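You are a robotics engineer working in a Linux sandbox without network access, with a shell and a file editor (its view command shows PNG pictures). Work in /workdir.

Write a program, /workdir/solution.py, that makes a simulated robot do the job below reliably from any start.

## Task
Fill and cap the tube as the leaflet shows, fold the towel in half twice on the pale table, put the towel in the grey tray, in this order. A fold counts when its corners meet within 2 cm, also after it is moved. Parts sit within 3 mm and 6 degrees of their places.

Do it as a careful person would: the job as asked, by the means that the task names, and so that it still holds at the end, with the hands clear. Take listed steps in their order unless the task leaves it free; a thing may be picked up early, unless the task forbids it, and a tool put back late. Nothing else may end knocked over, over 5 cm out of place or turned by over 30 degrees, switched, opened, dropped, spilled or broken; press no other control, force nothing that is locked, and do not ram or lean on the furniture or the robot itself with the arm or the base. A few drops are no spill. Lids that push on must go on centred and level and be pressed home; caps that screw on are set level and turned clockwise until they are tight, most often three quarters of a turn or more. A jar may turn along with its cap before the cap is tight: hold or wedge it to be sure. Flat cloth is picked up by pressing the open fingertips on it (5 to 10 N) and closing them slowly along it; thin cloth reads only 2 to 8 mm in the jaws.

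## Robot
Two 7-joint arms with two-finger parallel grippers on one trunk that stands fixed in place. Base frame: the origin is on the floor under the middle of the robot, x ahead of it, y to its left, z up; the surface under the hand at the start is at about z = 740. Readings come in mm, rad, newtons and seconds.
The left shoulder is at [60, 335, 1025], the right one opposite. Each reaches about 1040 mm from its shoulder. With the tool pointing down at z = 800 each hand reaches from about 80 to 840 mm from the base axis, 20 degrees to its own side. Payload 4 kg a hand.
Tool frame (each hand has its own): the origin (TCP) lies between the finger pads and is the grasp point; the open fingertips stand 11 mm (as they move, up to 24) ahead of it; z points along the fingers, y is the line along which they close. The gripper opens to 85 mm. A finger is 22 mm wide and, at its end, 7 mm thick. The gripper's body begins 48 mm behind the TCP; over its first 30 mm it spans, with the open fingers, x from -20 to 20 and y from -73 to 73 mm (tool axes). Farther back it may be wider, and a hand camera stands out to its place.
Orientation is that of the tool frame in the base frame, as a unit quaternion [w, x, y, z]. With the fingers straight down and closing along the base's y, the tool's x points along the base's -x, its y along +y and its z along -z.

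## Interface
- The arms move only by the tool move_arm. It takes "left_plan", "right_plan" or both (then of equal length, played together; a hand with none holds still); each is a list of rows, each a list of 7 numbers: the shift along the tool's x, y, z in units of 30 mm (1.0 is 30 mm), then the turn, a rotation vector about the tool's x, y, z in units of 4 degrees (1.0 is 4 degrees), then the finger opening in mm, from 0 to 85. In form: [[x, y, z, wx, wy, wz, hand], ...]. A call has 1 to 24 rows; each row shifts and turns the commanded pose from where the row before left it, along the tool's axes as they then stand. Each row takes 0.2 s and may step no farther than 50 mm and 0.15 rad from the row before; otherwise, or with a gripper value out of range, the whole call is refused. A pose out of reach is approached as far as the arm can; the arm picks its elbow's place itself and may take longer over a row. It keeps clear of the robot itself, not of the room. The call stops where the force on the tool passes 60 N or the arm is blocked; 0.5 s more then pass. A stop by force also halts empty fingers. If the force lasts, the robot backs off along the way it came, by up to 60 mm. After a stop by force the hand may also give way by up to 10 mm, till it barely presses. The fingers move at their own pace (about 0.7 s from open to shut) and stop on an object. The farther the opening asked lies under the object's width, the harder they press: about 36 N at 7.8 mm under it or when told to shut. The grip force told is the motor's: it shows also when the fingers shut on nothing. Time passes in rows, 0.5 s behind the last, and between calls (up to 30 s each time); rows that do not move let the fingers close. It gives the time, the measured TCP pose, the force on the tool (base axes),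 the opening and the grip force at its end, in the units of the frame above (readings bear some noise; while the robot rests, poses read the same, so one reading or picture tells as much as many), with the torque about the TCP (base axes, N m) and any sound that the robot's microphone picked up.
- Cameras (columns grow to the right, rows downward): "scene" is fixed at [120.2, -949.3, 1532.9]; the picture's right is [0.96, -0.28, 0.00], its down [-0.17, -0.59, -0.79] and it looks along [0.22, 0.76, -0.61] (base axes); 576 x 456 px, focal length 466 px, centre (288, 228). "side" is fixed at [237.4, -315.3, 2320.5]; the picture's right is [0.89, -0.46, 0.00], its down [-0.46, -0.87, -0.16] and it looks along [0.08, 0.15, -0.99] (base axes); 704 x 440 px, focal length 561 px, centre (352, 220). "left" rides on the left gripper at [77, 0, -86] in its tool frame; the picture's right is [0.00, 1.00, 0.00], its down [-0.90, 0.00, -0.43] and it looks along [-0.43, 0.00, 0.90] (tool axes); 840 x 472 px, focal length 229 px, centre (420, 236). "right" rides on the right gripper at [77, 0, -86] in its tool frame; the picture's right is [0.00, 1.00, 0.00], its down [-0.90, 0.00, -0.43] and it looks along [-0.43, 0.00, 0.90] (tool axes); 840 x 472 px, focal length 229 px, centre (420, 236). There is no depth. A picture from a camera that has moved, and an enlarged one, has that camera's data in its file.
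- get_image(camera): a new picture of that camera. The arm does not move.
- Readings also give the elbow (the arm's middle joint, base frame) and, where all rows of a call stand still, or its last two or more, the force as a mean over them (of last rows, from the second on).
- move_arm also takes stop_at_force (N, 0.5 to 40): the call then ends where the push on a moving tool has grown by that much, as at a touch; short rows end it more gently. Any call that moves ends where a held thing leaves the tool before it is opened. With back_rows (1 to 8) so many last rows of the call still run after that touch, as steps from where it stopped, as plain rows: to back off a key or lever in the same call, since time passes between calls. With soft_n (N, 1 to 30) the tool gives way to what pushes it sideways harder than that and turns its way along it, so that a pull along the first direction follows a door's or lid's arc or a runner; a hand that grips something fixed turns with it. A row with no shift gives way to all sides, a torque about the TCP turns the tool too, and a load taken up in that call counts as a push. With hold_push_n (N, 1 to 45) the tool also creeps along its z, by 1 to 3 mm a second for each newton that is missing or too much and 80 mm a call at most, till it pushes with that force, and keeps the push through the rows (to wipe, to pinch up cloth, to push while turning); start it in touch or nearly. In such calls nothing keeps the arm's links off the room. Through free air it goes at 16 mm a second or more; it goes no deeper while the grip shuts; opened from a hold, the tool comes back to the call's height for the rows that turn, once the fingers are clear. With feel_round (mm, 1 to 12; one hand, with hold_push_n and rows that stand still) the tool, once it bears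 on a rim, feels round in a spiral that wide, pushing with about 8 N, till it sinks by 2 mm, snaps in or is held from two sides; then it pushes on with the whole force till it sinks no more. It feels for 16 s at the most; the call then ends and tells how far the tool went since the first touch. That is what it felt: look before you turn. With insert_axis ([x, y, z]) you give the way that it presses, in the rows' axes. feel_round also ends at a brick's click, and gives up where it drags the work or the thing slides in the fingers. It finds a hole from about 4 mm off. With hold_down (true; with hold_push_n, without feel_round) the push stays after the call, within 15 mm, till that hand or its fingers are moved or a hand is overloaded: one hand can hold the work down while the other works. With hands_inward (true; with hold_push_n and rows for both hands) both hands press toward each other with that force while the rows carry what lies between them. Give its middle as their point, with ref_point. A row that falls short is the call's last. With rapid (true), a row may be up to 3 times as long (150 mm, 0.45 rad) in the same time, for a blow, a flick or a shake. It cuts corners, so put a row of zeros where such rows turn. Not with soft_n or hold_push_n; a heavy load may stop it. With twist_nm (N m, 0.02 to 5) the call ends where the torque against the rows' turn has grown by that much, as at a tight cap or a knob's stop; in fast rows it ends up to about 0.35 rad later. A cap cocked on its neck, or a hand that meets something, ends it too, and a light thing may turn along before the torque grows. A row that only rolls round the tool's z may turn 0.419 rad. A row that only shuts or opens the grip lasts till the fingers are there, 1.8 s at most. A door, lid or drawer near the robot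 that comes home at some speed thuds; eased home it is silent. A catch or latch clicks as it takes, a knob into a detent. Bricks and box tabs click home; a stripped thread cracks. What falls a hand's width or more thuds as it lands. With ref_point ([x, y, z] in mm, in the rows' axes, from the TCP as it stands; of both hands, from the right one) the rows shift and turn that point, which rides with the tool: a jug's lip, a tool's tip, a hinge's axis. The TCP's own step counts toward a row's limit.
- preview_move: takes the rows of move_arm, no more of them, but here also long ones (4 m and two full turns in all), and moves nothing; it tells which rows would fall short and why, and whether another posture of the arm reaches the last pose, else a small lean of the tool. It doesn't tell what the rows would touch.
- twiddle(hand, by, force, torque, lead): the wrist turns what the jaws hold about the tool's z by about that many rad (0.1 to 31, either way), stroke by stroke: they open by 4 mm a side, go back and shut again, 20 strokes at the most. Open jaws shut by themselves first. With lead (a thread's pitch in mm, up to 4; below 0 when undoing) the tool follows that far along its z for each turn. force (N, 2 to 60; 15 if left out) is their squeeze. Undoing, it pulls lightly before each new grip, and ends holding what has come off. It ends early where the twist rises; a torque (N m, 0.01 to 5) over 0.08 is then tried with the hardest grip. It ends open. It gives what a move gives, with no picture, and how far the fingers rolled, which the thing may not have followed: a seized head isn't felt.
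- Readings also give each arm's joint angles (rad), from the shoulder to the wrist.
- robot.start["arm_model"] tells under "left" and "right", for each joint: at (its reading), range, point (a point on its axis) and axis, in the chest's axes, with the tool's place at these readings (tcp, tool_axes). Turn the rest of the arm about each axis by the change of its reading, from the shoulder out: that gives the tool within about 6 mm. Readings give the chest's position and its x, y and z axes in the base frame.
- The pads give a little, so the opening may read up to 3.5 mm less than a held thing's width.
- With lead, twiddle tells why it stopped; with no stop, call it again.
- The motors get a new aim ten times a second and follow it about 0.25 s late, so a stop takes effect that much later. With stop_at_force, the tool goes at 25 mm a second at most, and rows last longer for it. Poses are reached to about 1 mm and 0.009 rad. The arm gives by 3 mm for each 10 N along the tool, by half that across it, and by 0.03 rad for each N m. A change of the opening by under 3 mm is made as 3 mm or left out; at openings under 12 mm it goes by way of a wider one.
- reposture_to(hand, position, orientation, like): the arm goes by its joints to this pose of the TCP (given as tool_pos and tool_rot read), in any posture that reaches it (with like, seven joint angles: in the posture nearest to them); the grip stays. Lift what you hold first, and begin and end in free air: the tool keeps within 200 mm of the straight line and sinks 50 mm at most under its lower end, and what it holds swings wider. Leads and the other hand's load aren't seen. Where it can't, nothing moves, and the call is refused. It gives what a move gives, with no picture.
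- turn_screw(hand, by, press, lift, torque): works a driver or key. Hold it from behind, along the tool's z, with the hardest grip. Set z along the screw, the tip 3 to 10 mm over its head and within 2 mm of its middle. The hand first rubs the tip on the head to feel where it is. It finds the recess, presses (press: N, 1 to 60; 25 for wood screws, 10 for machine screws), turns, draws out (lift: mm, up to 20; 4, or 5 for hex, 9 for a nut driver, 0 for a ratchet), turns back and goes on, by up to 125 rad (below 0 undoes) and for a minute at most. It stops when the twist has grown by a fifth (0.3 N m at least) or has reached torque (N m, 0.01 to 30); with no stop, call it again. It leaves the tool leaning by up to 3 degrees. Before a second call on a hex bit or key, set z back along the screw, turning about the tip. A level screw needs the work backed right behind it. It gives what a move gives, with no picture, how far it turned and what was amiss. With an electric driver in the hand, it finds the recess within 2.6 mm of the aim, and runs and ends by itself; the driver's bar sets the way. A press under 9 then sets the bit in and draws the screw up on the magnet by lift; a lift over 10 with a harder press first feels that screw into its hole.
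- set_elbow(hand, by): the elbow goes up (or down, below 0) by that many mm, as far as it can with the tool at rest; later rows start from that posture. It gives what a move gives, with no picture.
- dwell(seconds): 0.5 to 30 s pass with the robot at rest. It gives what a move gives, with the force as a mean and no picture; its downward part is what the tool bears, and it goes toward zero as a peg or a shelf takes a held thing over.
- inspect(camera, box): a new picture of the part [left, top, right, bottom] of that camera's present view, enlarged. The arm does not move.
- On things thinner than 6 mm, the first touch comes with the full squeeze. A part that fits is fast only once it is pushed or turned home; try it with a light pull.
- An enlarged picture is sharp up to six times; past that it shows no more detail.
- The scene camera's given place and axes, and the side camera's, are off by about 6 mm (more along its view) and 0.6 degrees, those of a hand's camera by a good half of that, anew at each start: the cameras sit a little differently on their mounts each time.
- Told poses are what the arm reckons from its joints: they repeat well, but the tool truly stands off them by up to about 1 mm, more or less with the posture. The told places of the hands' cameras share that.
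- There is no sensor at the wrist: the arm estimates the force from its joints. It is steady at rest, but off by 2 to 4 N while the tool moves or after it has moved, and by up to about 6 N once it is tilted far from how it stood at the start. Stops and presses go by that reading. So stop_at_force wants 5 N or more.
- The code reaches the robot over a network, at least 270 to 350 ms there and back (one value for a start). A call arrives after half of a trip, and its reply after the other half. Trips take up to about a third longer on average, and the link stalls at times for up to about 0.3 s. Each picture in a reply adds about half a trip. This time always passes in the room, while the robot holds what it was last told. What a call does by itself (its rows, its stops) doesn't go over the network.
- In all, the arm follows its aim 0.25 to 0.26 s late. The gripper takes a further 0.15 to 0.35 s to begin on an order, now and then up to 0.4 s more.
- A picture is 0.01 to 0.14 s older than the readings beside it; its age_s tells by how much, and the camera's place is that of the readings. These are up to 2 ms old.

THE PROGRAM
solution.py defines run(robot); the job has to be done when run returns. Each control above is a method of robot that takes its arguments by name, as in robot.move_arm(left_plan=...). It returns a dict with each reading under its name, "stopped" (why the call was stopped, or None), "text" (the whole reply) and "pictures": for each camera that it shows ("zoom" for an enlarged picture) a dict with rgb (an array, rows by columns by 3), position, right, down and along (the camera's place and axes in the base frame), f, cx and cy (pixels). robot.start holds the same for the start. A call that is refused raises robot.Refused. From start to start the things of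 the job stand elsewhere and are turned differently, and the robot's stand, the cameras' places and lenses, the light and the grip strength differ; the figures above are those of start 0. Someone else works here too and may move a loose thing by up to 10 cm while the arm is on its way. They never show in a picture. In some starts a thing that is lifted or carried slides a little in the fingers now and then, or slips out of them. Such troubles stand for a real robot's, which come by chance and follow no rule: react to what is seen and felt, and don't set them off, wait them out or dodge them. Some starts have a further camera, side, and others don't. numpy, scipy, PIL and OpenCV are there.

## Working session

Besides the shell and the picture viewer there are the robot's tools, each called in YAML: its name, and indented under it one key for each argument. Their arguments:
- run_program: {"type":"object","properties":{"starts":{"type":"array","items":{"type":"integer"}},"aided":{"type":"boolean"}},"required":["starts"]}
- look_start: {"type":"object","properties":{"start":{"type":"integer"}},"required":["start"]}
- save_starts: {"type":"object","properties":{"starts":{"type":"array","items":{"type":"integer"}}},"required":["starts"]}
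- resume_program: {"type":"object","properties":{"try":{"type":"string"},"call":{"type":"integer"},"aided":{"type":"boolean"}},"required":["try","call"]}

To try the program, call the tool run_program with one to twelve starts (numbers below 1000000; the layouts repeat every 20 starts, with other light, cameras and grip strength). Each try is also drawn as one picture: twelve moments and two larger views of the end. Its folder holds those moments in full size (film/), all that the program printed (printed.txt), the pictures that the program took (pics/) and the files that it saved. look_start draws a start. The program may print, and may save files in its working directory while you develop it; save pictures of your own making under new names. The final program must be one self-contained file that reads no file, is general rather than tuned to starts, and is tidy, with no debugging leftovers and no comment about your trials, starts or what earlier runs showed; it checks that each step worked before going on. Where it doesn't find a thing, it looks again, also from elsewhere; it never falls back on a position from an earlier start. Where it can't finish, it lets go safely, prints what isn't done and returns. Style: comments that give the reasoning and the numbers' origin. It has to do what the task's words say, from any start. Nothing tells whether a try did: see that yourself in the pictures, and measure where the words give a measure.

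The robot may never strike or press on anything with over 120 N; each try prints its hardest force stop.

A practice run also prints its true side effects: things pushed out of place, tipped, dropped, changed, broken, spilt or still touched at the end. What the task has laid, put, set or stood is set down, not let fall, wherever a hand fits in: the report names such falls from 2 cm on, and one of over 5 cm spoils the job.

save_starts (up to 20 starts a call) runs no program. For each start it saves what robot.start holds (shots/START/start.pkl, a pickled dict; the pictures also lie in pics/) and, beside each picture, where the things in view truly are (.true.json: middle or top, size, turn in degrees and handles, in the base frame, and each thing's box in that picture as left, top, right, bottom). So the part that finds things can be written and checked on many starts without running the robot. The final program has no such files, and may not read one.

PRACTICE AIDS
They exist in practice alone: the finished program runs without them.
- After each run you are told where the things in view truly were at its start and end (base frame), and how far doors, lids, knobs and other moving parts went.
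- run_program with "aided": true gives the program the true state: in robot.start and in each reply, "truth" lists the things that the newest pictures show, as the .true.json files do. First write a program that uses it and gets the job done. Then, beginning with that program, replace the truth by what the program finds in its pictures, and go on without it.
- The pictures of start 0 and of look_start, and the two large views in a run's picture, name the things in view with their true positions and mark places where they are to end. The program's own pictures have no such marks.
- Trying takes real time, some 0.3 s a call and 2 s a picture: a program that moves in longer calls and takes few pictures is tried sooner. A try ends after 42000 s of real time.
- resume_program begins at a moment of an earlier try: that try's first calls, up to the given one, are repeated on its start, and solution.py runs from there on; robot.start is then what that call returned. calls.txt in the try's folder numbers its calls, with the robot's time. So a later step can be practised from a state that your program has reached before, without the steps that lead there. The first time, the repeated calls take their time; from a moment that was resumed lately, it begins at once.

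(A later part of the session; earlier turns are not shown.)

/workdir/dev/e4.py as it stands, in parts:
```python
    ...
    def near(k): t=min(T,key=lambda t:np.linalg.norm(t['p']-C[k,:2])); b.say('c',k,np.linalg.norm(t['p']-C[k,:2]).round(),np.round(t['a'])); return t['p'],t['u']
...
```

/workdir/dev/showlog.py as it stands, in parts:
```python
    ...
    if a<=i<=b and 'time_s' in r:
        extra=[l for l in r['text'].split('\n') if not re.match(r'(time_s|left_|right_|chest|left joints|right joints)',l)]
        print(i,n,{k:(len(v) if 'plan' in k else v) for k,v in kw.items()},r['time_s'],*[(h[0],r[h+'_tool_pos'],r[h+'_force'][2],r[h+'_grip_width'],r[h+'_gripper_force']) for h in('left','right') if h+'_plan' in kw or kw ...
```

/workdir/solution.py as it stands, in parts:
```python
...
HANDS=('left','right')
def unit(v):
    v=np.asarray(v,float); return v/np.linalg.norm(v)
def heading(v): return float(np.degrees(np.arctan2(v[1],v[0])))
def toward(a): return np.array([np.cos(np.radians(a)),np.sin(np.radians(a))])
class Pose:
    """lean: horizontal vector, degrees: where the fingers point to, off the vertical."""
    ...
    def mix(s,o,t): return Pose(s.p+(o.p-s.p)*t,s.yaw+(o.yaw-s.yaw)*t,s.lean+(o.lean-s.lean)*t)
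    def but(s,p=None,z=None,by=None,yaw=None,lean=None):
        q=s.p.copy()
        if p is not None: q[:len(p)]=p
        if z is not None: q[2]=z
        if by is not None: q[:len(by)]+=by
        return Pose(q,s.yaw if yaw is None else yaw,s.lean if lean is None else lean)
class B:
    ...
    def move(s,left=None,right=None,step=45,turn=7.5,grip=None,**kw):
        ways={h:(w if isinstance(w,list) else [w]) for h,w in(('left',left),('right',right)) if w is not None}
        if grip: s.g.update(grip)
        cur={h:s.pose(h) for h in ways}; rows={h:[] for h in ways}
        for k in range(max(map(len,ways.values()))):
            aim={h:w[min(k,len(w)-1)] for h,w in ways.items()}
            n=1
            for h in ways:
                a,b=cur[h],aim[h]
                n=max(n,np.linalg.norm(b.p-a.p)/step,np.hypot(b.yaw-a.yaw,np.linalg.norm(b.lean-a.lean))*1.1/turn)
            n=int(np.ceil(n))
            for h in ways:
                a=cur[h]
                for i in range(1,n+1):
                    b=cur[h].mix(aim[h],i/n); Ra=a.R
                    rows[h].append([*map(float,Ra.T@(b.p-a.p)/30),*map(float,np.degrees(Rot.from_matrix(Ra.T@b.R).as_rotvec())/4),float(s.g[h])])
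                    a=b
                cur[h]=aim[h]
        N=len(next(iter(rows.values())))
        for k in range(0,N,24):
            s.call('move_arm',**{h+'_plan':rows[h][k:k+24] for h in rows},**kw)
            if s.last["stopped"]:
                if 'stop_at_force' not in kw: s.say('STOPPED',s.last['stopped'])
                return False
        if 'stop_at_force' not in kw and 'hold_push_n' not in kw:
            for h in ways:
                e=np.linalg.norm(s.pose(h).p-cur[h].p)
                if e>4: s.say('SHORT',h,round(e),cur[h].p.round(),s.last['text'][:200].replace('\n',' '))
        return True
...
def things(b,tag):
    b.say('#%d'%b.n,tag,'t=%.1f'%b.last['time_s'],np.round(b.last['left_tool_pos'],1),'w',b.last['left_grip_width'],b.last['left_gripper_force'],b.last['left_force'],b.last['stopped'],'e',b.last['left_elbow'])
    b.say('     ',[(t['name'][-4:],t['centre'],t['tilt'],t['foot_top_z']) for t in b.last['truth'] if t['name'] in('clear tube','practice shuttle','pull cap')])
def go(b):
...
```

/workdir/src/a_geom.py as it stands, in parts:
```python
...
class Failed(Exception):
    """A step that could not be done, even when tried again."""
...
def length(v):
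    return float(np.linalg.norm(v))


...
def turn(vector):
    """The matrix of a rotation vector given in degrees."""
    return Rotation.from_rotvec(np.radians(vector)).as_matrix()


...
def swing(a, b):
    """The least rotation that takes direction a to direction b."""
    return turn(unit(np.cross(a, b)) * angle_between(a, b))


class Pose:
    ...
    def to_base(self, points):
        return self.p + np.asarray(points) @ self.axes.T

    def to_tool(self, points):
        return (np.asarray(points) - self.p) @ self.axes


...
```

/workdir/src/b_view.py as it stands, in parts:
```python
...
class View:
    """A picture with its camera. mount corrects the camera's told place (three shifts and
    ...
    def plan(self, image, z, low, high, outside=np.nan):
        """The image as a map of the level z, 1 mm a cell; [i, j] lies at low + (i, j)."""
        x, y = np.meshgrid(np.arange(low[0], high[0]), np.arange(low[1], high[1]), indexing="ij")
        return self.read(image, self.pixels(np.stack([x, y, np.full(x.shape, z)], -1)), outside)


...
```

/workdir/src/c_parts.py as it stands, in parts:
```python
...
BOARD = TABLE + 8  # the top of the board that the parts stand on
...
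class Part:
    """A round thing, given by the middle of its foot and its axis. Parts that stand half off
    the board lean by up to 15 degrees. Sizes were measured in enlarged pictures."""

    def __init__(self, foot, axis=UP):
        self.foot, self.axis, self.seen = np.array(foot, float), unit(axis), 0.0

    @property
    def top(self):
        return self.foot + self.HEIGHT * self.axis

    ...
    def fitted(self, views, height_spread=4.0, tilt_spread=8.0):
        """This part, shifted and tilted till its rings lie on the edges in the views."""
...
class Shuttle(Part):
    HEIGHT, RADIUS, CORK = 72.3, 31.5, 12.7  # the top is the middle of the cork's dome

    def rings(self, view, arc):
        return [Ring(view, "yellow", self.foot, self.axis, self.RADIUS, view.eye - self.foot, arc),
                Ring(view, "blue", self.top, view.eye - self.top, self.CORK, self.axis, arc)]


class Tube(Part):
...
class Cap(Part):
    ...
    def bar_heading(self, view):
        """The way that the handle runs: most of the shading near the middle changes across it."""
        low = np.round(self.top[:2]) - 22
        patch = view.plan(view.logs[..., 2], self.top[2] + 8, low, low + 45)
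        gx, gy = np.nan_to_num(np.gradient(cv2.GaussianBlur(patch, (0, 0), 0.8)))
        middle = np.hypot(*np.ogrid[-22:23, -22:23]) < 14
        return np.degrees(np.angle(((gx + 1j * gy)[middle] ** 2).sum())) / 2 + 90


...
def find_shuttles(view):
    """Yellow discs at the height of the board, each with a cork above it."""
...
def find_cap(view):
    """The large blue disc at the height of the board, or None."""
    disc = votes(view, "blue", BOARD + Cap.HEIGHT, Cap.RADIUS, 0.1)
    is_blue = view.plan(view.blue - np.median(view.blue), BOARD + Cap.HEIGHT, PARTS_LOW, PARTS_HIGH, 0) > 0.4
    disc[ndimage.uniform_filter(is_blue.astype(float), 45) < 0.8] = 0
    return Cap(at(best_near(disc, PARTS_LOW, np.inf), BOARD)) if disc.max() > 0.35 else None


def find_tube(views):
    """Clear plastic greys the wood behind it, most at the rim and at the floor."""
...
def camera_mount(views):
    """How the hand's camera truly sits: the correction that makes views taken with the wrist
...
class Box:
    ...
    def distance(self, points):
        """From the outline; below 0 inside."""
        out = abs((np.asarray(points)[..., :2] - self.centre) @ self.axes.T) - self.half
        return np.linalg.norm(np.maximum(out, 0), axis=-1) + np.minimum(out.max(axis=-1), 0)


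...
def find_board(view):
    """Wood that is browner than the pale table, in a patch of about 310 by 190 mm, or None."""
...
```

```bash
cd /workdir; sed -i 's/HEIGHT, RADIUS, CORK = 72.3, 31.5, 12.7/HEIGHT, RADIUS, CORK = 72.5, 31.0, 12.3/; s/HEIGHT, RADIUS, BAR, BAR_TOP, DEPTH = 15.0, 41.0, 10.0, 27.0, 9.0 .*/HEIGHT, RADIUS = 9.0, 41.0  # of the disc; the handle on it is 10 mm thick and ends at 27 mm/; s/self.top\[2\] + 8, low/self.top[2] + 14, low/' src/c_parts.py
cat > src/d_arms.py <<'E'

# ---------------------------------------------------------------- arms

SHOULDER = {"left": np.array([60.0, 335, 1025]), "right": np.array([60.0, -335, 1025])}
WRIST, UPPER_ARM, FOREARM = 309.0, 421.0, 314.0  # from the arm model


def box_points(*spans):
    return np.stack(np.meshgrid(*(np.linspace(a, b, 5) for a, b in spans)), -1).reshape(-1, 3)


# The hand behind the fingers, in its own axes: linkage, body, the camera and the block opposite.
HAND_SHAPE = np.vstack([box_points((-20, 20), (-73, 73), (-85, -20)),
                        box_points((-40, 40), (-42, 42), (-200, -85)),
                        box_points((60, 112), (-22, 22), (-125, -82)),
                        box_points((-56, -28), (-18, 18), (-115, -82))])


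def strain(hand, pose):
    """0 for a pose that the arm takes with ease. It grows as the elbow nears its fold stop (at
    241 mm from shoulder to wrist) or its full stretch, and as the upper arm nears the vertical,
    where the shoulder's joints wind up."""
    wrist = pose.p - WRIST * pose.axes[:, 2] - SHOULDER[hand]
    span = length(wrist)
    lift = np.arccos(np.clip((UPPER_ARM ** 2 + span ** 2 - FOREARM ** 2) / (2 * UPPER_ARM * span), -1, 1))
    upper_arm = np.degrees(np.arcsin(wrist[2] / span) + lift)
    return max(0, 275 - span) / 10 + max(0, span - 690) / 10 + max(0, upper_arm - 85) / 10


class Arms:
    """The robot, moved by poses instead of rows."""

    def __init__(self, robot):
        self.robot, self.now = robot, robot.start
        self.yaw = {hand: 0.0 for hand in HANDS}
        self.opening = {hand: 85.0 for hand in HANDS}
        self.mount = {hand: np.zeros(6) for hand in HANDS}

    def pose(self, hand):
        w, x, y, z = self.now[hand + "_tool_rot"]
        pose = Pose.of(self.now[hand + "_tool_pos"], Rotation.from_quat([x, y, z, w]).as_matrix(), self.yaw[hand])
        self.yaw[hand] = pose.yaw
        return pose

    def width(self, hand):
        return self.now[hand + "_grip_width"]

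    def look(self, camera):
        return View(self.robot.get_image(camera=camera)["pictures"][camera], self.mount.get(camera, np.zeros(6)))

    def enlarge(self, hand, view, points, margin):
        """A closer look at the part of a hand's present view that holds these points."""
        around = np.array(points)[:, None] + margin * np.vstack([view.axes.T[:2], -view.axes.T[:2]])
        pixels = view.pixels(around.reshape(-1, 3))
        size = np.array(view.rgb.shape[1::-1])
        box = [*np.clip(pixels.min(axis=0), 0, size - 40), *np.clip(pixels.max(axis=0), 40, size)]
        return View(self.robot.inspect(camera=hand, box=[int(v) for v in box])["pictures"]["zoom"], self.mount[hand])

    def play(self, rows, **options):
        """Runs rows for one or both hands; True if none was stopped."""
        count = len(next(iter(rows.values())))
        for first in range(0, count, 24):
            plans = {hand + "_plan": plan[first:first + 24] for hand, plan in rows.items()}
            self.now = self.robot.move_arm(**plans, **options)
            for hand in rows:
                self.pose(hand)
            if self.now["stopped"] or "out of reach" in self.now["text"]:
                return False
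        return True

    def move(self, ways, step=45.0, **options):
        """Takes each hand in ways through its pose or list of poses, in step with the other,
        at `step` mm a row at most. True if they got there."""
        ways = {hand: way if isinstance(way, list) else [way] for hand, way in ways.items()}
        last = {hand: self.pose(hand) for hand in ways}
        rows = {hand: [] for hand in ways}
        for leg in range(max(map(len, ways.values()))):
            legs = {hand: (last[hand], way[min(leg, len(way) - 1)]) for hand, way in ways.items()}
            # A row may turn by 8.6 degrees.
            count = int(max(max(length(b.p - a.p) / step, np.hypot(b.yaw - a.yaw, length(b.lean - a.lean)) / 7.5)
                            for a, b in legs.values())) + 1
            for hand, (start, end) in legs.items():
                for i in range(1, count + 1):
                    a, b = last[hand], start.mix(end, i / count)
                    twist = Rotation.from_matrix(a.axes.T @ b.axes).as_rotvec(degrees=True)
                    rows[hand].append([float(v) for v in (*a.to_tool(b.p) / 30, *twist / 4, self.opening[hand])])
                    last[hand] = b
        done = self.play(rows, **options)
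        if done:
            self.yaw.update({hand: last[hand].yaw for hand in ways})
        return done

    def go(self, hand, way, step=45.0):
        """A move through free air, which has to succeed."""
        if not self.move({hand: way}, step):
            raise Failed(f"the {hand} hand was stopped on its way")

    def settle(self, hand, pose):
        """Goes to a pose, then takes out the millimetre or two that a long move leaves."""
        for _ in range(3):
            self.go(hand, pose, 30)
            if length(self.pose(hand).p - pose.p) < 0.6:
                break

    def fingers(self, hands, openings, **options):
        for hand in hands:
            self.opening[hand] = openings[-1]
        return self.play({hand: [[0.0] * 6 + [float(o)] for o in openings] for hand in hands}, **options)

E
cat > src/e_tube.py <<'E'

# ---------------------------------------------------------------- filling and capping the tube

CAMERA = np.array([77.0, 0, -86])  # in the tool's axes
NEST = 26.5  # how much higher each shuttle sits than the one under it
FLOOR = 3.5  # the thickness of the tube's floor


class TubeJob:
    """The left hand's part of the work."""

    def __init__(self, arms):
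        self.arms, self.board, self.tube = arms, None, None
        self.shuttles, self.cap = [], None  # as last seen standing about

    # -- looking

    def hover(self, spot, z, yaw, lean=(0, 0)):
        """Takes the camera over a spot, with the TCP at height z, and looks."""
        pose = Pose(at(spot, z), yaw, lean)
        pose = pose.but(by=-(pose.axes @ CAMERA)[:2])
        while strain("left", pose) > 0.5 and pose.p[0] < 450:
            pose = pose.but(by=(10, 0))
        here = self.arms.pose("left")
        self.arms.go("left", [here.but(z=max(here.p[2], min(z, 985))), pose])
        return self.arms.look("left")

    def survey(self):
        """Looks with the wrist turned three ways, which also shows how the camera sits."""
        self.board = find_board(self.arms.look("left")) or find_board(self.hover((400, 230), 1120, 10))
        if self.board is None:
            raise Failed("the board with the tube was not found")
        along, across = self.board.axes
        views = [self.hover(self.board.centre + along * a + across * b, 1020, yaw)
                 for a, b, yaw in ((-10, 0, 10), (60, -70, 100), (100, -20, 190))]
        self.arms.mount["left"] = camera_mount(views)
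        note('mount', self.arms.mount["left"])
        self.board = next(filter(None, map(find_board, views[::-1])), self.board)
        self.tube = find_tube(views)
        self.locate_tube(190)
        self.note_parts(views[2])

    def note_parts(self, view):
        outside = [s for s in find_shuttles(view) if length((s.foot - self.tube.foot)[:2]) > 50]
        self.shuttles = [s for s in (s.fitted([view]) for s in outside) if s.seen > 0.3]
        self.cap = find_cap(view)

    def locate_tube(self, yaw, lean=(0, 0), z=1000):
        """Measures the tube from right above, where its rim shows best. If it is not where it
        was, goes where the picture suggests, then over the rest of the board."""
        around = [self.tube.top[:2] + 90 * toward(a) for a in (180, 90, 270, 0)]
        for spot in [None, None, *around]:
            spot = self.tube.top if spot is None else spot
            view = self.hover(spot, z, yaw, lean)
            tube = find_tube([view])
            if length((tube.top - view.eye)[:2]) > 45:
                view = self.hover(tube.top, z, yaw, lean)
                tube = find_tube([view])
            close = self.arms.enlarge("left", view, [tube.top, tube.foot], 55)
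            tube = tube.fitted([close])
            note('tube', tube)
            if tube.shares[0] > 0.55:
                self.tube = tube if tube.tilt > 5 else Tube(tube.top - Tube.HEIGHT * UP).fitted([close], 4, 0.01)
                note('tube2', self.tube)
                return view
        raise Failed("the tube was not found")

    # -- taking

    def clearance(self, pose):
        """Between the hand and the tube."""
        points = pose.to_base(HAND_SHAPE) - self.tube.foot
        along = points @ self.tube.axis
        beside = np.linalg.norm(points - along[:, None] * self.tube.axis, axis=1) - Tube.RADIUS
        return np.maximum(beside, along - Tube.HEIGHT).min()

    def grasp(self, point, axis, yaws, leans):
        """The easiest pose to take something by. The hand leans only about its closing line, so
        that the pads stay flat on the thing and do not twist it."""
        def cost(choice):
            pose, lean = choice
            return (strain("left", pose) + strain("left", pose.but(by=(0, 0, 100))) + abs(lean) / 10
                    + max(0, 15 - self.clearance(pose)) / 2 + abs(pose.yaw - 150) / 60)

        return min(((Pose.of(point, swing(UP, axis) @ Pose(point, yaw).axes @ turn([0, lean, 0]), yaw), lean)
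                    for yaw in yaws for lean in leans), key=cost)[0]

    def over(self, grasp, opening):
        """Brings the open hand 75 mm above a grasp, by way of the height that clears the tube."""
        self.arms.opening["left"] = opening
        here = self.arms.pose("left")
        high = self.tube.top[2] + 50
        if length((here.p - grasp.p)[:2]) < 25 and abs(here.yaw - grasp.yaw) < 10:
            self.arms.go("left", grasp.but(by=(0, 0, 75)))
        else:
            self.arms.go("left", [here.but(z=max(high, here.p[2])), grasp.but(z=high), grasp.but(by=(0, 0, 75))])
        return self.arms.look("left")

    def take_shuttle(self, shuttle):
        """Takes a standing shuttle by its cork; returns it in the tool's axes, or None."""
        yaws = np.arange(15, 286, 15)
        for _ in range(3):
            # With the TCP just under the cork's crown, the pads lie on all of its straight side.
            grasp = self.grasp(shuttle.top + 10 * shuttle.axis, shuttle.axis, yaws, np.arange(-25, 26, 5))
            view = self.over(grasp, 55)
            seen = [s for s in find_shuttles(view) if length((s.foot - self.tube.foot)[:2]) > 50]
            if not seen:
                return None
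            again = min(seen, key=lambda s: length(s.foot - shuttle.foot))
            moved = length(again.foot - shuttle.foot) > 15
            shuttle = again if moved else shuttle
            shuttle = shuttle.fitted([self.arms.enlarge("left", view, [shuttle.foot, shuttle.top], 45)], 2)
            note('shuttle', shuttle)
            if not moved and shuttle.seen > 0.4:
                break
        else:
            return None
        grasp = self.grasp(shuttle.top + 10 * shuttle.axis, shuttle.axis, [15 * round(grasp.yaw / 15)], np.arange(-25, 26, 5))
        note('grasp', grasp.p, grasp.yaw, grasp.lean, self.clearance(grasp), strain('left', grasp))
        self.arms.go("left", [grasp.but(by=(0, 0, 40)), grasp], 25)
        self.arms.fingers(["left"], [19])
        grasp = self.arms.pose("left")
        if not 21 < self.arms.width("left") < 29:
            return None
        return Shuttle(grasp.to_tool(shuttle.foot), shuttle.axis @ grasp.axes)

    def in_hand(self, held):
        """Measures a held part anew, as things may slide in the fingers. None if it is gone."""
        pose, view = self.arms.pose("left"), self.arms.look("left")
        part = type(held)(pose.to_base(held.foot), pose.axes @ held.axis)
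        close = self.arms.enlarge("left", view, [part.foot, part.top], part.RADIUS + 15)
        tries = (type(held)(part.foot - slid * UP, part.axis).fitted([close]) for slid in (0, 8))
        part = max(tries, key=lambda p: p.shares.sum())
        note('inhand', part)
        if part.shares[0] < 0.3:
            return None
        return type(held)(pose.to_tool(part.foot), part.axis @ pose.axes)

    def placing(self, held, foot):
        """The pose, nearest to the present one, that has the held part upright with its foot there."""
        here = self.arms.pose("left")
        axes = swing(here.axes @ held.axis, UP) @ here.axes
        return Pose.of(foot - axes @ held.foot, axes, here.yaw)

    def carry_to_tube(self, held):
        """Carries a part to 25 mm above the tube's rim. Returns it as it is then held, or None."""
        here = self.arms.pose("left")
        upright = self.placing(held, at(here.to_base(held.foot), self.tube.top[2] + 35))
        # The way bends away from the shoulder once the part is above the shuttles.
        out = upright.but(p=[max(upright.p[0], min(380, self.tube.top[0] - 130))])
        if not self.arms.move({"left": [here.but(by=(0, 0, 20)), upright.but(by=(0, 0, -90)), out]}, 35):
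            return None
        self.locate_tube(upright.yaw, upright.lean, upright.p[2])
        held = self.in_hand(held)
        if held:
            self.arms.settle("left", self.placing(held, self.tube.top + 25 * UP))
            held = self.in_hand(held)
        return held

    def insert_shuttle(self, held, count):
        """Lowers the shuttle on the tube's axis till it sits on the others, or as deep as the
        hand fits: its knuckles meet the rim when the TCP is 13 mm under it."""
        pose = self.placing(held, self.tube.foot + (FLOOR + NEST * count) * UP)
        pose = pose.but(z=max(pose.p[2] + 1, self.tube.top[2] - 8))
        self.arms.go("left", pose.but(z=self.arms.pose("left").p[2]))
        self.arms.move({"left": pose.but(by=(0, 0, 12))}, 20)
        self.arms.settle("left", pose)
        note('release', pose.p, self.arms.pose("left").p)
        self.arms.fingers(["left"], [33])
        self.arms.go("left", pose.but(by=(0, 0, 60)), 25)

    def fill(self):
        count = 0
        for attempt in range(8):
            if not self.shuttles:
                break
            shuttle = min(self.shuttles, key=lambda s: length(s.foot - self.tube.foot))
            self.shuttles.remove(shuttle)
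            held = self.take_shuttle(shuttle)
            held = held and self.carry_to_tube(held)
            if held:
                self.insert_shuttle(held, count)
                count += 1
                note('inserted', count)
            else:
                note('LOST', self.arms.now['stopped']); self.arms.look('left'); self.arms.look('scene')
                raise Failed('lost')

    def free_spot(self, near, radius, others):
        """The nearest place where a round thing stands level and clear of the others."""
        spots = near[:2] + np.mgrid[-100:101:4, -100:101:4].reshape(2, -1).T
        edge = self.board.distance(spots)
        cost = np.linalg.norm(spots - near[:2], axis=1) + 30 * (edge > 0)
        cost[(edge > -radius - 6) & (edge < radius + 6)] = np.inf
        for other in others:
            cost += 5 * np.maximum(0, radius + other.RADIUS + 25 - np.linalg.norm(spots - other.foot[:2], axis=1))
        return at(spots[cost.argmin()], BOARD if edge[cost.argmin()] < 0 else TABLE)

    def stand_tube(self):
        """A tube that leans off the board's edge could not take the cap's push."""
        for _ in range(3):
            tube = self.tube
            if tube.tilt < 5:
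                return
            # The pads close along the lean, so they set the tube straight in the hand.
            yaw = (heading(tube.axis) - 90 - 100) % 180 + 100
            grasp = Pose.of(tube.top - 12 * tube.axis, swing(UP, tube.axis) @ Pose(tube.top, yaw).axes, yaw)
            self.arms.opening["left"] = 85
            self.arms.settle("left", grasp.but(by=45 * tube.axis))
            self.arms.move({"left": grasp}, 10, stop_at_force=6)
            self.arms.fingers(["left"], [72])
            note('tube gripped')
            grasp = self.arms.pose("left")
            held = Tube(grasp.to_tool(tube.foot), tube.axis @ grasp.axes)
            spot = self.free_spot(tube.foot, Tube.RADIUS, self.shuttles + [self.cap] * bool(self.cap))
            above = self.placing(held, at(spot, BOARD + 15))
            self.arms.move({"left": [grasp.but(by=(0, 0, 20)), above]}, 15)
            self.arms.move({"left": self.placing(held, spot - 4 * UP)}, 4, stop_at_force=6)
            note('tube down', spot)
            self.arms.fingers(["left"], [85])
            self.arms.go("left", self.arms.pose("left").but(by=(0, 0, 60)), 20)
            self.tube = Tube(spot)
            self.locate_tube(yaw)
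        raise Failed("the tube does not stand upright")

    def take_cap(self):
        cap = self.cap
        view = self.hover(cap.foot + [40, 0, 0], 980, 150)
        for _ in range(3):
            again = find_cap(view)
            if again is None:
                return None
            moved = length(again.foot - cap.foot) > 15
            close = self.arms.enlarge("left", view, [again.foot], 55)
            cap = again.fitted([close], 2)
            cap = cap if cap.tilt > 5 else again.fitted([close], 2, 0.01)
            bar = cap.bar_heading(close)
            note('cap', cap, bar)
            # The fingertips come to 3 mm above the disc.
            grasp = self.grasp(cap.top + 28 * cap.axis, cap.axis, [y for y in (bar - 180, bar, bar + 180) if 10 < y < 290], [-10, 0, 10])
            if length(self.arms.pose("left").p - grasp.p) < 85:
                break
            view = self.over(grasp, 40)
        else:
            return None
        note('grasp', grasp.p, grasp.yaw, grasp.lean, self.clearance(grasp), strain('left', grasp))
        self.arms.go("left", [grasp.but(by=(0, 0, 30)), grasp], 20)
        self.arms.fingers(["left"], [0])
        grasp = self.arms.pose("left")
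        if not 6 < self.arms.width("left") < 14:
            return None
        return Cap(grasp.to_tool(cap.foot), cap.axis @ grasp.axes)

    def press_cap(self, held):
        rim = self.tube.top
        level = self.placing(held, rim)
        side = unit(level.axes[:, 1] * [1, 1, 0])
        if MODE == 'feel':
            self.arms.settle("left", level.but(by=(0, 0, 6)))
            self.arms.move({"left": level.but(by=(0, 0, -6))}, 3, stop_at_force=5)
            note('touch')
            self.arms.fingers(["left"], [0] * 4, hold_push_n=35, feel_round=3, insert_axis=list(map(float, -UP @ level.axes)))
            note('felt', self.arms.now['text'])
        else:
            hook = rim + Tube.RADIUS * side

            def tilted(angle, out, up):
                R = turn(angle * np.cross(UP, side))
                return Pose.of(hook + R @ (level.p - hook) + out * side + up * UP, R @ level.axes, level.yaw)
            self.arms.settle("left", tilted(7, 4, 5))
            self.arms.go("left", tilted(7, 4, -3), 3); note('hooked')
            self.arms.go("left", tilted(7, -1.5, -3.5), 2); note('drawn')
            self.arms.go("left", [tilted(3.5, -1.5, -3.5), tilted(0, -1, -3.5), tilted(0, 0, -4)], 2); note('levelled')
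        for force in (12, 25, 42):
            self.arms.fingers(["left"], [0] * 4, hold_push_n=force, insert_axis=list(map(float, -UP @ level.axes))) if False else self.arms.fingers(["left"], [0] * 4, hold_push_n=force)
            note('push', force, 'snap' in self.arms.now['text'])
        self.arms.move({"left": self.arms.pose("left").but(by=(0, 0, 0.1))})
        note('eased')
        self.arms.fingers(["left"], [30])
        note('open')
        self.arms.go("left", self.arms.pose("left").but(by=(0, 0, 60)), 20)

    def run(self):
        self.survey()
        self.stand_tube()
        self.fill()
        held = self.take_cap()
        held = held and self.carry_to_tube(held)
        if not held:
            note('LOST', self.arms.now['stopped']); self.arms.look('left'); self.arms.look('scene')
            raise Failed('lost cap')
        self.press_cap(held)
        self.hover(self.tube.top, 1030, self.arms.yaw['left'])
        note('end')


def job(robot):
    global MODE
    arms = Arms(robot)
    MODE = 'feel' if int(robot.start['left_tool_pos'][0] * 10) % 3 == 0 else 'hook'
    note('mode', MODE)
    arms.go("right", Pose([420, -300, 1080], -10))
    TubeJob(arms).run()
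E
cat > src/zdev.py <<'E'

# ================= dev wrapper
import pickle, traceback, time
class Rec:
    def __init__(s, robot):
        s.r=robot; s.start=robot.start; s.log=[]; s.n=0; s.last=robot.start; s.truth=robot.start.get('truth',[]); s.Refused=robot.Refused; s.f=open('log.txt','w'); s.t0=time.time()
    def __getattr__(s,name):
        def call(**kw):
            r=getattr(s.r,name)(**kw); s.n+=1
            if 'time_s' in r: s.last=r
            s.truth=r.get('truth',s.truth)
            s.log.append((name,kw,{k:v for k,v in r.items() if k!='pictures'}))
            for cam,p in (r.get('pictures') or {}).items():
                nm='%03d_%s'%(s.n,cam if cam!='zoom' else kw['camera']+'z'); cv2.imwrite(nm+'.png',p['rgb'][...,::-1])
                pickle.dump(dict({k:v for k,v in p.items() if k!='rgb'},truth=s.truth,state={k:v for k,v in s.last.items() if k not in('pictures','truth','text')}),open(nm+'.pkl','wb'))
            extra=[l for l in r.get('text','').split('\n') if l and not l.startswith(('left_','right_','chest','time_s','left joints','right joints'))] if name in('move_arm','reposture_to','set_elbow') else []
            if extra: print('   #%d'%s.n,' / '.join(e[:170] for e in extra),file=s.f,flush=True)
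            return r
        return call
def fmt(a):
    if isinstance(a,Part):
        nm,h={'Shuttle':('practice shuttle',42.5),'Tube':('clear tube',89.5),'Cap':('pull cap',13.5)}[type(a).__name__]
        c=a.foot+h*a.axis; T=[t for t in REC.truth if t['name']==nm]; o='%s t%.1f'%(c.round(1),a.tilt)+(' seen%s'%a.shares.round(1) if hasattr(a,'shares') else '')
        if T:
            t=min(T,key=lambda t:length(c-t['centre'])); o+=' ERR %s t%d'%((c-t['centre']).round(1),t['tilt'])
        return o
    if isinstance(a,(np.ndarray,float)): return str(np.round(a,1))
    if isinstance(a,str) and 'time_s' in a: return ''
    return str(a)
def note(*a):
    L=REC.last; o='#%d t%.0f '%(REC.n,L['time_s'])+' '.join(map(fmt,a))
    if a[0] in('inserted','end','touch','felt','hooked','drawn','levelled','push','eased','open','LOST','tube down','tube gripped'):
        T=[t for t in REC.truth if t['name']=='clear tube']
        o+=' tcp%s F%s w%s'%(L['left_tool_pos'],L['left_force'],L['left_grip_width'])
        if T:
            c=np.array(T[0]['centre']); o+=' tube%s t%d'%(c.astype(int),T[0]['tilt'])
            o+=''.join(' %s%s t%d'%(t['name'][:2],(np.array(t['centre'])-[c[0],c[1],0]).astype(int),t['tilt']) for t in REC.truth if t['name'] in(('practice shuttle','pull cap') if a[0] in('inserted','end','LOST') else ('pull cap',)) and (a[0]=='LOST' or length((t['centre']-c)[:2])<30))
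    print(o,file=REC.f,flush=True)
def run(robot):
    global REC
    REC=Rec(robot)
    try: job(REC)
    except Exception as e:
        print('EXC',repr(e)); traceback.print_exc(file=REC.f)
    finally: pickle.dump(REC.log,open('log.pkl','wb')); REC.f.flush()
E
cat src/[a-e]_*.py src/zdev.py > solution.py; python3 -c "import solution"
```

```text
(no output)
```

run_program:
  starts: [0,1,2,4,7,10,14,16]
  aided: true

```text
start 0: the program ran to its end; ended at 128 s after 91 calls; force stops 1, the hardest at 65 N; side effects: ck shuttle0 is still touched; ck shuttle1 is still touched; picture: runs/010_start0/film.png
truly, at the start (base frame, mm): clear tube middle [503.0, 201.0, 837.0], turned -99.0 degrees; practice shuttle middle [294.0, 255.0, 790.0], turned 95.0 degrees; practice shuttle middle [372.0, 285.0, 790.0], turned -165.0 degrees; practice shuttle middle [462.0, 306.0, 790.0], turned -138.0 degrees; practice shuttle middle [403.0, 163.0, 790.0], turned 95.0 degrees; pull cap middle [299.0, 153.0, 761.0], turned 95.0 degrees; towel middle [338.0, -124.0, 761.0], its own corners [[247.0, -118.0, 743.0], [323.0, -68.0, 743.0], [306.0, -39.0, 774.0], [440.0, -260.0, 754.0]], 25% lying open; pale table top [615.0, -125.0, 740.0], turned -90.0 degrees; grey tray top [419.0, -487.0, 744.0], turned 91.0 degrees; shuttle board middle [398.0, 213.0, 746.0], turned -85.0 degrees; tube leaflet middle [743.0, -179.0, 873.0], turned -89.0 degrees
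truly, at the end (base frame, mm): clear tube middle [383.0, 222.0, 785.0], turned -105.0 degrees; practice shuttle middle [173.0, 295.0, 760.0], turned 62.0 degrees; practice shuttle middle [383.0, 49.0, 1003.0], turned -163.0 degrees; practice shuttle middle [657.0, 110.0, 759.0], turned 128.0 degrees; practice shuttle middle [348.0, 235.0, 772.0], turned 80.0 degrees; pull cap middle [299.0, 153.0, 761.0], turned 95.0 degrees; towel middle [338.0, -124.0, 761.0], its own corners [[247.0, -118.0, 743.0], [323.0, -68.0, 743.0], [306.0, -39.0, 774.0], [440.0, -260.0, 754.0]], 25% lying open; pale table top [615.0, -125.0, 740.0], turned -90.0 degrees; grey tray top [419.0, -487.0, 744.0], turned 91.0 degrees; shuttle board middle [398.0, 213.0, 746.0], turned -85.0 degrees; grey tray middle [419.0, -487.0, 755.0], turned -89.0 degrees; tube leaflet middle [743.0, -179.0, 873.0], turned -89.0 degrees
EXC Failed('the tube was not found')

start 1: the program ran to its end; ended at 135 s after 88 calls; force stops 0; side effects: ck shuttle3 is still touched; picture: runs/010_start1/film.png
truly, at the start (base frame, mm): clear tube middle [470.0, 105.0, 835.0], turned -22.0 degrees; practice shuttle middle [287.0, 327.0, 790.0], turned -119.0 degrees; practice shuttle middle [401.0, 281.0, 790.0], turned 83.0 degrees; practice shuttle middle [497.0, 331.0, 787.0], turned -146.0 degrees; practice shuttle middle [388.0, 180.0, 790.0], turned 83.0 degrees; pull cap middle [285.0, 192.0, 761.0], turned 83.0 degrees; towel middle [370.0, -163.0, 762.0], its own corners [[273.0, -147.0, 744.0], [350.0, -103.0, 744.0], [354.0, -79.0, 764.0], [448.0, -313.0, 751.0]], 27% lying open; pale table top [615.0, -125.0, 740.0], turned -90.0 degrees; grey tray top [384.0, -503.0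, 744.0], turned 90.0 degrees; shuttle board middle [394.0, 230.0, 746.0], turned -97.0 degrees
truly, at the end (base frame, mm): clear tube middle [480.0, 168.0, 837.0], turned -23.0 degrees; practice shuttle middle [287.0, 327.0, 790.0], turned -119.0 degrees; practice shuttle middle [401.0, 281.0, 790.0], turned 83.0 degrees; practice shuttle middle [497.0, 331.0, 787.0], turned -146.0 degrees; practice shuttle middle [773.0, 212.0, 1005.0], turned 84.0 degrees; pull cap middle [285.0, 192.0, 761.0], turned 83.0 degrees; towel middle [370.0, -163.0, 762.0], its own corners [[273.0, -147.0, 744.0], [350.0, -103.0, 744.0], [354.0, -79.0, 764.0], [448.0, -313.0, 751.0]], 27% lying open; pale table top [615.0, -125.0, 740.0], turned -90.0 degrees; grey tray top [384.0, -503.0, 744.0], turned 90.0 degrees; tube leaflet middle [743.0, -94.0, 873.0], turned -75.0 degrees; grey tray middle [384.0, -503.0, 755.0], turned -90.0 degrees
EXC Failed('the left hand was stopped on its way')

start 2: the program ran to its end; ended at 58 s after 38 calls; force stops 0; side effects: none; picture: runs/010_start2/film.png
truly, at the start (base frame, mm): clear tube middle [493.0, 159.0, 837.0], turned -95.0 degrees; practice shuttle middle [299.0, 277.0, 790.0], turned 85.0 degrees; practice shuttle middle [392.0, 299.0, 790.0], turned 143.0 degrees; practice shuttle middle [498.0, 261.0, 790.0], turned 85.0 degrees; practice shuttle middle [390.0, 167.0, 790.0], turned 85.0 degrees; pull cap middle [293.0, 115.0, 759.0], turned -92.0 degrees; towel middle [391.0, -144.0, 762.0], its own corners [[302.0, -143.0, 743.0], [372.0, -91.0, 744.0], [358.0, -55.0, 769.0], [507.0, -269.0, 758.0]], 26% lying open; pale table top [615.0, -125.0, 740.0], turned -90.0 degrees; grey tray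 top [400.0, -482.0, 744.0], turned 91.0 degrees; shuttle board middle [394.0, 217.0, 746.0], turned -95.0 degrees; grey tray middle [400.0, -482.0, 755.0], turned -89.0 degrees
truly, at the end (base frame, mm): clear tube middle [493.0, 159.0, 837.0], turned -95.0 degrees; practice shuttle middle [299.0, 277.0, 790.0], turned 85.0 degrees; practice shuttle middle [392.0, 299.0, 790.0], turned 143.0 degrees; practice shuttle middle [498.0, 261.0, 790.0], turned 85.0 degrees; practice shuttle middle [390.0, 167.0, 790.0], turned 85.0 degrees; pull cap middle [293.0, 115.0, 759.0], turned -92.0 degrees; towel middle [391.0, -144.0, 762.0], its own corners [[302.0, -143.0, 743.0], [372.0, -91.0, 744.0], [358.0, -55.0, 769.0], [507.0, -269.0, 758.0]], 26% lying open; pale table top [615.0, -125.0, 740.0], turned -90.0 degrees; grey tray top [400.0, -482.0, 744.0], turned 91.0 degrees; shuttle board middle [394.0, 217.0, 746.0], turned -95.0 degrees; grey tray middle [400.0, -482.0, 755.0], turned -89.0 degrees
EXC Failed('the tube was not found')

start 4: the program ran to its end; ended at 55 s after 38 calls; force stops 0; side effects: none; picture: runs/010_start4/film.png
truly, at the start (base frame, mm): clear tube middle [510.0, 173.0, 837.0], turned -162.0 degrees; practice shuttle middle [295.0, 333.0, 787.0], turned 179.0 degrees; practice shuttle middle [404.0, 297.0, 790.0], turned 107.0 degrees; practice shuttle middle [497.0, 322.0, 790.0], turned -8.0 degrees; practice shuttle middle [425.0, 112.0, 787.0], turned -83.0 degrees; pull cap middle [321.0, 158.0, 761.0], turned -168.0 degrees; towel middle [412.0, -179.0, 761.0], its own corners [[317.0, -177.0, 743.0], [386.0, -122.0, 743.0], [408.0, -80.0, 747.0], [518.0, -307.0, 750.0]], 29% lying open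; pale table top [615.0, -125.0, 740.0], turned -90.0 degrees; grey tray top [403.0, -485.0, 744.0], turned 100.0 degrees; shuttle board middle [416.0, 229.0, 746.0], turned -86.0 degrees
truly, at the end (base frame, mm): clear tube middle [510.0, 173.0, 837.0], turned -162.0 degrees; practice shuttle middle [295.0, 333.0, 787.0], turned 179.0 degrees; practice shuttle middle [404.0, 297.0, 790.0], turned 107.0 degrees; practice shuttle middle [497.0, 322.0, 790.0], turned -8.0 degrees; practice shuttle middle [425.0, 112.0, 787.0], turned -83.0 degrees; pull cap middle [321.0, 158.0, 761.0], turned -168.0 degrees; towel middle [412.0, -179.0, 761.0], its own corners [[317.0, -177.0, 743.0], [386.0, -122.0, 743.0], [408.0, -80.0, 747.0], [518.0, -307.0, 750.0]], 29% lying open; pale table top [615.0, -125.0, 740.0], turned -90.0 degrees; grey tray top [403.0, -485.0, 744.0], turned 100.0 degrees; shuttle board middle [416.0, 229.0, 746.0], turned -86.0 degrees; grey tray middle [403.0, -485.0, 755.0], turned -80.0 degrees
EXC Failed('the tube was not found')

start 7: the program ran to its end; ended at 43 s after 32 calls; force stops 0; side effects: none; picture: runs/010_start7/film.png
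truly, at the start (base frame, mm): clear tube middle [546.0, 216.0, 837.0], turned -94.0 degrees; practice shuttle middle [338.0, 304.0, 790.0], turned 64.0 degrees; practice shuttle middle [450.0, 326.0, 790.0], turned 86.0 degrees; practice shuttle middle [567.0, 379.0, 787.0], turned -90.0 degrees; practice shuttle middle [443.0, 224.0, 790.0], turned 86.0 degrees; pull cap middle [340.0, 172.0, 760.0], turned 28.0 degrees; towel middle [477.0, -116.0, 760.0], its own corners [[382.0, -133.0, 743.0], [436.0, -62.0, 743.0], [434.0, -35.0, 759.0], [619.0, -211.0, 752.0]], 27% lying open; pale table top [665.0, -75.0, 740.0], turned -90.0 degrees; grey tray top [473.0, -445.0, 744.0], turned 91.0 degrees; shuttle board middle [446.0, 274.0, 746.0], turned -94.0 degrees
truly, at the end (base frame, mm): clear tube middle [546.0, 216.0, 837.0], turned -94.0 degrees; practice shuttle middle [338.0, 304.0, 790.0], turned 64.0 degrees; practice shuttle middle [450.0, 326.0, 790.0], turned 86.0 degrees; practice shuttle middle [567.0, 379.0, 787.0], turned -90.0 degrees; practice shuttle middle [443.0, 224.0, 790.0], turned 86.0 degrees; pull cap middle [340.0, 172.0, 760.0], turned 28.0 degrees; towel middle [477.0, -116.0, 760.0], its own corners [[382.0, -133.0, 743.0], [436.0, -62.0, 743.0], [434.0, -35.0, 759.0], [619.0, -211.0, 752.0]], 27% lying open; pale table top [665.0, -75.0, 740.0], turned -90.0 degrees; grey tray top [473.0, -445.0, 744.0], turned 91.0 degrees; shuttle board middle [446.0, 274.0, 746.0], turned -94.0 degrees; grey tray middle [473.0, -445.0, 755.0], turned -89.0 degrees
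EXC Failed('the tube was not found')

start 10: the program ran to its end; ended at 117 s after 85 calls; force stops 0; side effects: ck shuttle2 is still touched; picture: runs/010_start10/film.png
truly, at the start (base frame, mm): clear tube middle [473.0, 146.0, 837.0], turned -113.0 degrees; practice shuttle middle [278.0, 357.0, 787.0], turned 65.0 degrees; practice shuttle middle [372.0, 329.0, 790.0], turned 47.0 degrees; practice shuttle middle [474.0, 265.0, 790.0], turned 39.0 degrees; practice shuttle middle [373.0, 187.0, 790.0], turned 88.0 degrees; pull cap middle [266.0, 150.0, 761.0], turned -140.0 degrees; towel middle [412.0, -82.0, 761.0], its own corners [[319.0, -77.0, 743.0], [394.0, -23.0, 743.0], [404.0, 4.0, 743.0], [520.0, -211.0, 748.0]], 27% lying open; pale table top [615.0, -125.0, 740.0], turned -90.0 degrees; grey tray top [387.0, -510.0, 744.0], turned 80.0 degrees; shuttle board middle [375.0, 237.0, 746.0], turned -92.0 degrees
truly, at the end (base frame, mm): clear tube middle [473.0, 146.0, 837.0], turned -113.0 degrees; practice shuttle middle [278.0, 357.0, 787.0], turned 65.0 degrees; practice shuttle middle [372.0, 329.0, 790.0], turned 47.0 degrees; practice shuttle middle [343.0, 215.0, 999.0], turned 39.0 degrees; practice shuttle middle [475.0, 147.0, 794.0], turned 96.0 degrees; pull cap middle [266.0, 150.0, 761.0], turned -140.0 degrees; towel middle [412.0, -82.0, 761.0], its own corners [[319.0, -77.0, 743.0], [394.0, -23.0, 743.0], [404.0, 4.0, 743.0], [520.0, -211.0, 748.0]], 27% lying open; pale table top [615.0, -125.0, 740.0], turned -90.0 degrees; grey tray top [387.0, -510.0, 744.0], turned 80.0 degrees; shuttle board middle [375.0, 237.0, 746.0], turned -92.0 degrees; grey tray middle [387.0, -510.0, 755.0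], turned -100.0 degrees
EXC Failed('the tube was not found')

start 14: the program ran to its end; ended at 187 s after 141 calls; force stops 0; side effects: ck shuttle0 is still touched; picture: runs/010_start14/film.png
truly, at the start (base frame, mm): clear tube middle [449.0, 117.0, 835.0], turned 77.0 degrees; practice shuttle middle [269.0, 289.0, 790.0], turned 89.0 degrees; practice shuttle middle [356.0, 329.0, 790.0], turned 60.0 degrees; practice shuttle middle [465.0, 318.0, 790.0], turned -156.0 degrees; practice shuttle middle [359.0, 235.0, 790.0], turned -160.0 degrees; pull cap middle [264.0, 187.0, 761.0], turned 89.0 degrees; towel middle [480.0, -132.0, 762.0], its own corners [[391.0, -133.0, 743.0], [465.0, -79.0, 743.0], [443.0, -48.0, 774.0], [597.0, -256.0, 751.0]], 25% lying open; pale table top [615.0, -125.0, 740.0], turned -90.0 degrees; grey tray top [387.0, -486.0, 744.0], turned 90.0 degrees; shuttle board middle [368.0, 235.0, 746.0], turned -91.0 degrees; tube leaflet middle [684.0, -75.0, 873.0], turned -79.0 degrees
truly, at the end (base frame, mm): clear tube middle [446.0, 187.0, 837.0], turned 84.0 degrees; practice shuttle middle [297.0, 253.0, 1001.0], turned 88.0 degrees; practice shuttle middle [445.0, 189.0, 847.0], turned 64.0 degrees; practice shuttle middle [446.0, 188.0, 821.0], turned -138.0 degrees; practice shuttle middle [446.0, 188.0, 794.0], turned -150.0 degrees; pull cap middle [264.0, 187.0, 761.0], turned 89.0 degrees; towel middle [480.0, -132.0, 762.0], its own corners [[391.0, -133.0, 743.0], [465.0, -79.0, 743.0], [443.0, -48.0, 774.0], [597.0, -256.0, 751.0]], 25% lying open; pale table top [615.0, -125.0, 740.0], turned -90.0 degrees; grey tray top [387.0, -486.0, 744.0], turned 90.0 degrees; shuttle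 board middle [368.0, 235.0, 746.0], turned -91.0 degrees; grey tray middle [387.0, -486.0, 755.0], turned -90.0 degrees; tube leaflet middle [684.0, -75.0, 873.0], turned -79.0 degrees
EXC Failed('the tube was not found')

start 16: the program ran to its end; ended at 123 s after 94 calls; force stops 0; side effects: ck shuttle1 is still touched; picture: runs/010_start16/film.png
truly, at the start (base frame, mm): clear tube middle [504.0, 127.0, 837.0], turned -93.0 degrees; practice shuttle middle [306.0, 275.0, 790.0], turned 110.0 degrees; practice shuttle middle [427.0, 295.0, 787.0], turned -74.0 degrees; practice shuttle middle [522.0, 268.0, 790.0], turned 29.0 degrees; practice shuttle middle [419.0, 128.0, 790.0], turned -179.0 degrees; pull cap middle [292.0, 149.0, 761.0], turned -106.0 degrees; towel middle [424.0, -147.0, 761.0], its own corners [[330.0, -134.0, 743.0], [404.0, -87.0, 743.0], [406.0, -62.0, 760.0], [520.0, -284.0, 745.0]], 27% lying open; pale table top [615.0, -125.0, 740.0], turned -90.0 degrees; grey tray top [381.0, -509.0, 744.0], turned 94.0 degrees; shuttle board middle [403.0, 182.0, 746.0], turned -93.0 degrees; grey tray middle [381.0, -509.0, 755.0], turned -86.0 degrees; tube leaflet middle [763.0, -55.0, 873.0], turned -85.0 degrees
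truly, at the end (base frame, mm): clear tube middle [505.0, 127.0, 837.0], turned -93.0 degrees; practice shuttle middle [306.0, 275.0, 790.0], turned 110.0 degrees; practice shuttle middle [363.0, 297.0, 1000.0], turned -74.0 degrees; practice shuttle middle [506.0, 129.0, 821.0], turned 38.0 degrees; practice shuttle middle [505.0, 129.0, 794.0], turned -178.0 degrees; pull cap middle [292.0, 149.0, 761.0], turned -106.0 degrees; towel middle [424.0, -147.0, 761.0], its own corners [[330.0, -134.0, 743.0], [404.0, -87.0, 743.0], [406.0, -62.0, 760.0], [520.0, -284.0, 745.0]], 27% lying open; pale table top [615.0, -125.0, 740.0], turned -90.0 degrees; grey tray top [381.0, -509.0, 744.0], turned 94.0 degrees; shuttle board middle [403.0, 182.0, 746.0], turned -93.0 degrees; grey tray middle [381.0, -509.0, 755.0], turned -86.0 degrees
EXC Failed('the tube was not found')
```

```bash
cd /workdir; for s in 2 1 10; do echo == $s; grep -v '^  File\|^    \|Trace' runs/010_start$s/log.txt | cut -c1-150 | head -34; done
```

```text
== 2
#0 t0 mode feel
#8 t12 mount [-1.4  0.7  1.2 -0.1 -0.3 -0.1]
#13 t20 tube [301.7 112.  838.9] t7.7 seen[0.2 0.4] ERR [-191.3  -47.     1.9] t0
#18 t28 tube [304.3 114.4 837.7] t9.4 seen[0.3 0.5] ERR [-188.7  -44.6    0.7] t0
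#23 t34 tube [288.  104.4 837. ] t11.9 seen[0.3 0.4] ERR [-205.   -54.6    0. ] t0
#28 t43 tube [296.3 109.2 837.9] t7.8 seen[0.3 0.5] ERR [-196.7  -49.8    0.9] t0
#33 t50 tube [274.9 123.6 834.6] t16.5 seen[0.2 0.5] ERR [-218.1  -35.4   -2.4] t0
#38 t57 tube [301.5 108.6 836.3] t9.7 seen[0.3 0.4] ERR [-191.5  -50.4   -0.7] t0
<run_path>.Failed: the tube was not found
== 1
#0 t0 mode hook
#8 t14 mount [ 0.5  0.  -5.3  0.3  0.1 -0. ]
#11 t18 tube [469.8 105.4 838.5] t12.3 seen[1.  0.8] ERR [-0.2  0.4  3.5] t12
#11 t18 tube2 [469.8 105.4 838.5] t12.3 seen[1.  0.8] ERR [-0.2  0.4  3.5] t12
#16 t28 tube gripped tcp[467.7, 89.2, 913.1] F[-1.4, 0.6, 1.7] w74.8 tube[470 106 836] t12
   #18 stopped in row 5 (left hand): the force on the tool changed by as much as was asked; the commanded pose now lies on the row's line, as far alon
#18 t32 tube down [480.1 168.3 748. ] tcp[479.8, 168.1, 917.4] F[-2.2, 0.4, 1.1] w74.8 tube[480 168 838] t0
#25 t40 tube [271.4 183.2 837.9] t13.7 seen[0.3 0.6] ERR [-208.6   15.2    0.9] t0
#30 t45 tube [274.  211.3 836.2] t12.6 seen[0.4 0.5] ERR [-206.    43.3   -0.8] t0
#35 t50 tube [274.1 194.1 838.1] t10.0 seen[0.4 0.5] ERR [-205.9   26.1    1.1] t0
#40 t56 tube [271.7 184.6 836.4] t12.6 seen[0.6 0.5] ERR [-208.3   16.6   -0.6] t0
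#40 t56 tube2 [271.7 184.6 836.4] t12.6 seen[0.6 0.5] ERR [-208.3   16.6   -0.6] t0
#45 t68 tube gripped tcp[255.8, 178.0, 912.6] F[-0.4, -0.3, 2.0] w72.4 tube[480 168 837] t0
#47 t72 tube down [317.2  93.3 740. ] tcp[316.3, 94.4, 903.1] F[-1.0, 1.2, 1.2] w72.4 tube[480 168 837] t0
#54 t80 tube [481.5 165.5 838.4] t1.0 seen[0.7 0.6] ERR [ 1.5 -2.5  1.4] t0
#54 t80 tube2 [479.7 166.1 840.3] t0.0 seen[0.6 0.5] ERR [-0.3 -1.9  3.3] t0
#57 t85 shuttle [387.6 178.7 792.5] t1.9 seen[0.8 0.9] ERR [-0.4 -1.3  2.5] t0
#57 t85 grasp [388.9 179.2 832.5] 30.0 [11.2  6.8] 15.2 0.0
#65 t99 tube [615.3 434.3 837.4] t9.5 seen[0.4 0.4] ERR [135.3 266.3   0.4] t0
#70 t107 tube [642.4 436.8 837.2] t14.5 seen[0.4 0.2] ERR [1.624e+02 2.688e+02 2.000e-01] t0
#75 t115 tube [667.  396.7 836. ] t13.1 seen[0.3 0.3] ERR [187.  228.7  -1. ] t0
#80 t121 tube [624.8 495.3 838.6] t2.3 seen[0.3 0.3] ERR [144.8 327.3   1.6] t0
#85 t129 tube [719.5  95.1 835.5] t11.0 seen[0.2 0.2] ERR [239.5 -72.9  -1.5] t0
   #88 left hand out of reach, approached as far as the arm can: row 5 (row 5: joint 4 at its end (1 is at the shoulder); short by 29.0 mm and 0.0 rad
<run_path>.Failed: the left hand was stopped on its way
== 10
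#0 t0 mode hook
#8 t14 mount [-1.5 -0.3  0.8 -0.7  0.1  0.3]
#13 t21 tube [257.2 133.1 835.9] t16.9 seen[0.2 0.6] ERR [-215.8  -12.9   -1.1] t0
#18 t26 tube [249.7 164.6 833.9] t18.5 seen[0.2 0.6] ERR [-223.3   18.6   -3.1] t0
#23 t31 tube [252.4 162.  838.2] t15.7 seen[0.2 0.6] ERR [-220.6   16.     1.2] t0
#28 t37 tube [473.7 146.1 838.3] t0.2 seen[0.7 0.8] ERR [0.7 0.1 1.3] t0
#28 t37 tube2 [473.7 145.9 838.9] t0.0 seen[0.7 0.8] ERR [ 0.7 -0.1  1.9] t0
#31 t41 shuttle [373.7 187.2 793. ] t0.9 seen[1. 1.] ERR [0.7 0.2 3. ] t0
#31 t41 grasp [373.1 186.8 833. ] 210.0 [9.4 5.5] 14.8 0.0
#37 t51 tube [473.6 145.  838.1] t1.0 seen[0.8 0.4] ERR [ 0.6 -1.   1.1] t0
#37 t51 tube2 [473.6 146.3 839.1] t0.0 seen[0.8 0.5] ERR [0.6 0.3 2.1] t0
#39 t51 inhand [ 424.1  119.8 1008.1] t5.9 seen[1.  0.4] ERR [4.1 2.8 4.1] t1
#44 t58 inhand [472.9 146.6 996.2] t1.1 seen[1.  0.5] ERR [2.9 2.6 5.2] t5
#47 t63 release [468.7 141.6 920.6] [468.3 141.5 920.7]
#49 t66 inserted 1 tcp[468.2, 141.3, 981.0] F[0.2, -2.3, -0.5] w32.8 tube[473 146 837] t0 pr[  2   1 794] t0
#52 t70 shuttle [476.2 263.8 796.4] t0.5 seen[1. 1.] ERR [ 2.2 -1.2  6.4] t0
#52 t70 grasp [476.4 263.6 836.4] 135.0 [-0.3  0.4] 21.2 0.0
#60 t82 tube [261.5 167.3 836.6] t14.7 seen[0.2 0.7] ERR [-211.5   21.3   -0.4] t0
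#65 t88 tube [312.6 310.  838. ] t3.3 seen[0.2 0.6] ERR [-160.4  164.     1. ] t0
#70 t94 tube [259.5 133.8 835.6] t15.2 seen[0.2 0.7] ERR [-213.5  -12.2   -1.4] t0
#75 t100 tube [242.1 372.9 834.7] t8.8 seen[0.3 0.3] ERR [-230.9  226.9   -2.3] t0
#80 t108 tube [255.1 145.  837.5] t11.2 seen[0.3 0.6] ERR [-217.9   -1.     0.5] t0
#85 t116 tube [260.1 169.1 835.8] t16.7 seen[0.3 0.7] ERR [-212.9   23.1   -1.2] t0
<run_path>.Failed: the tube was not found
```

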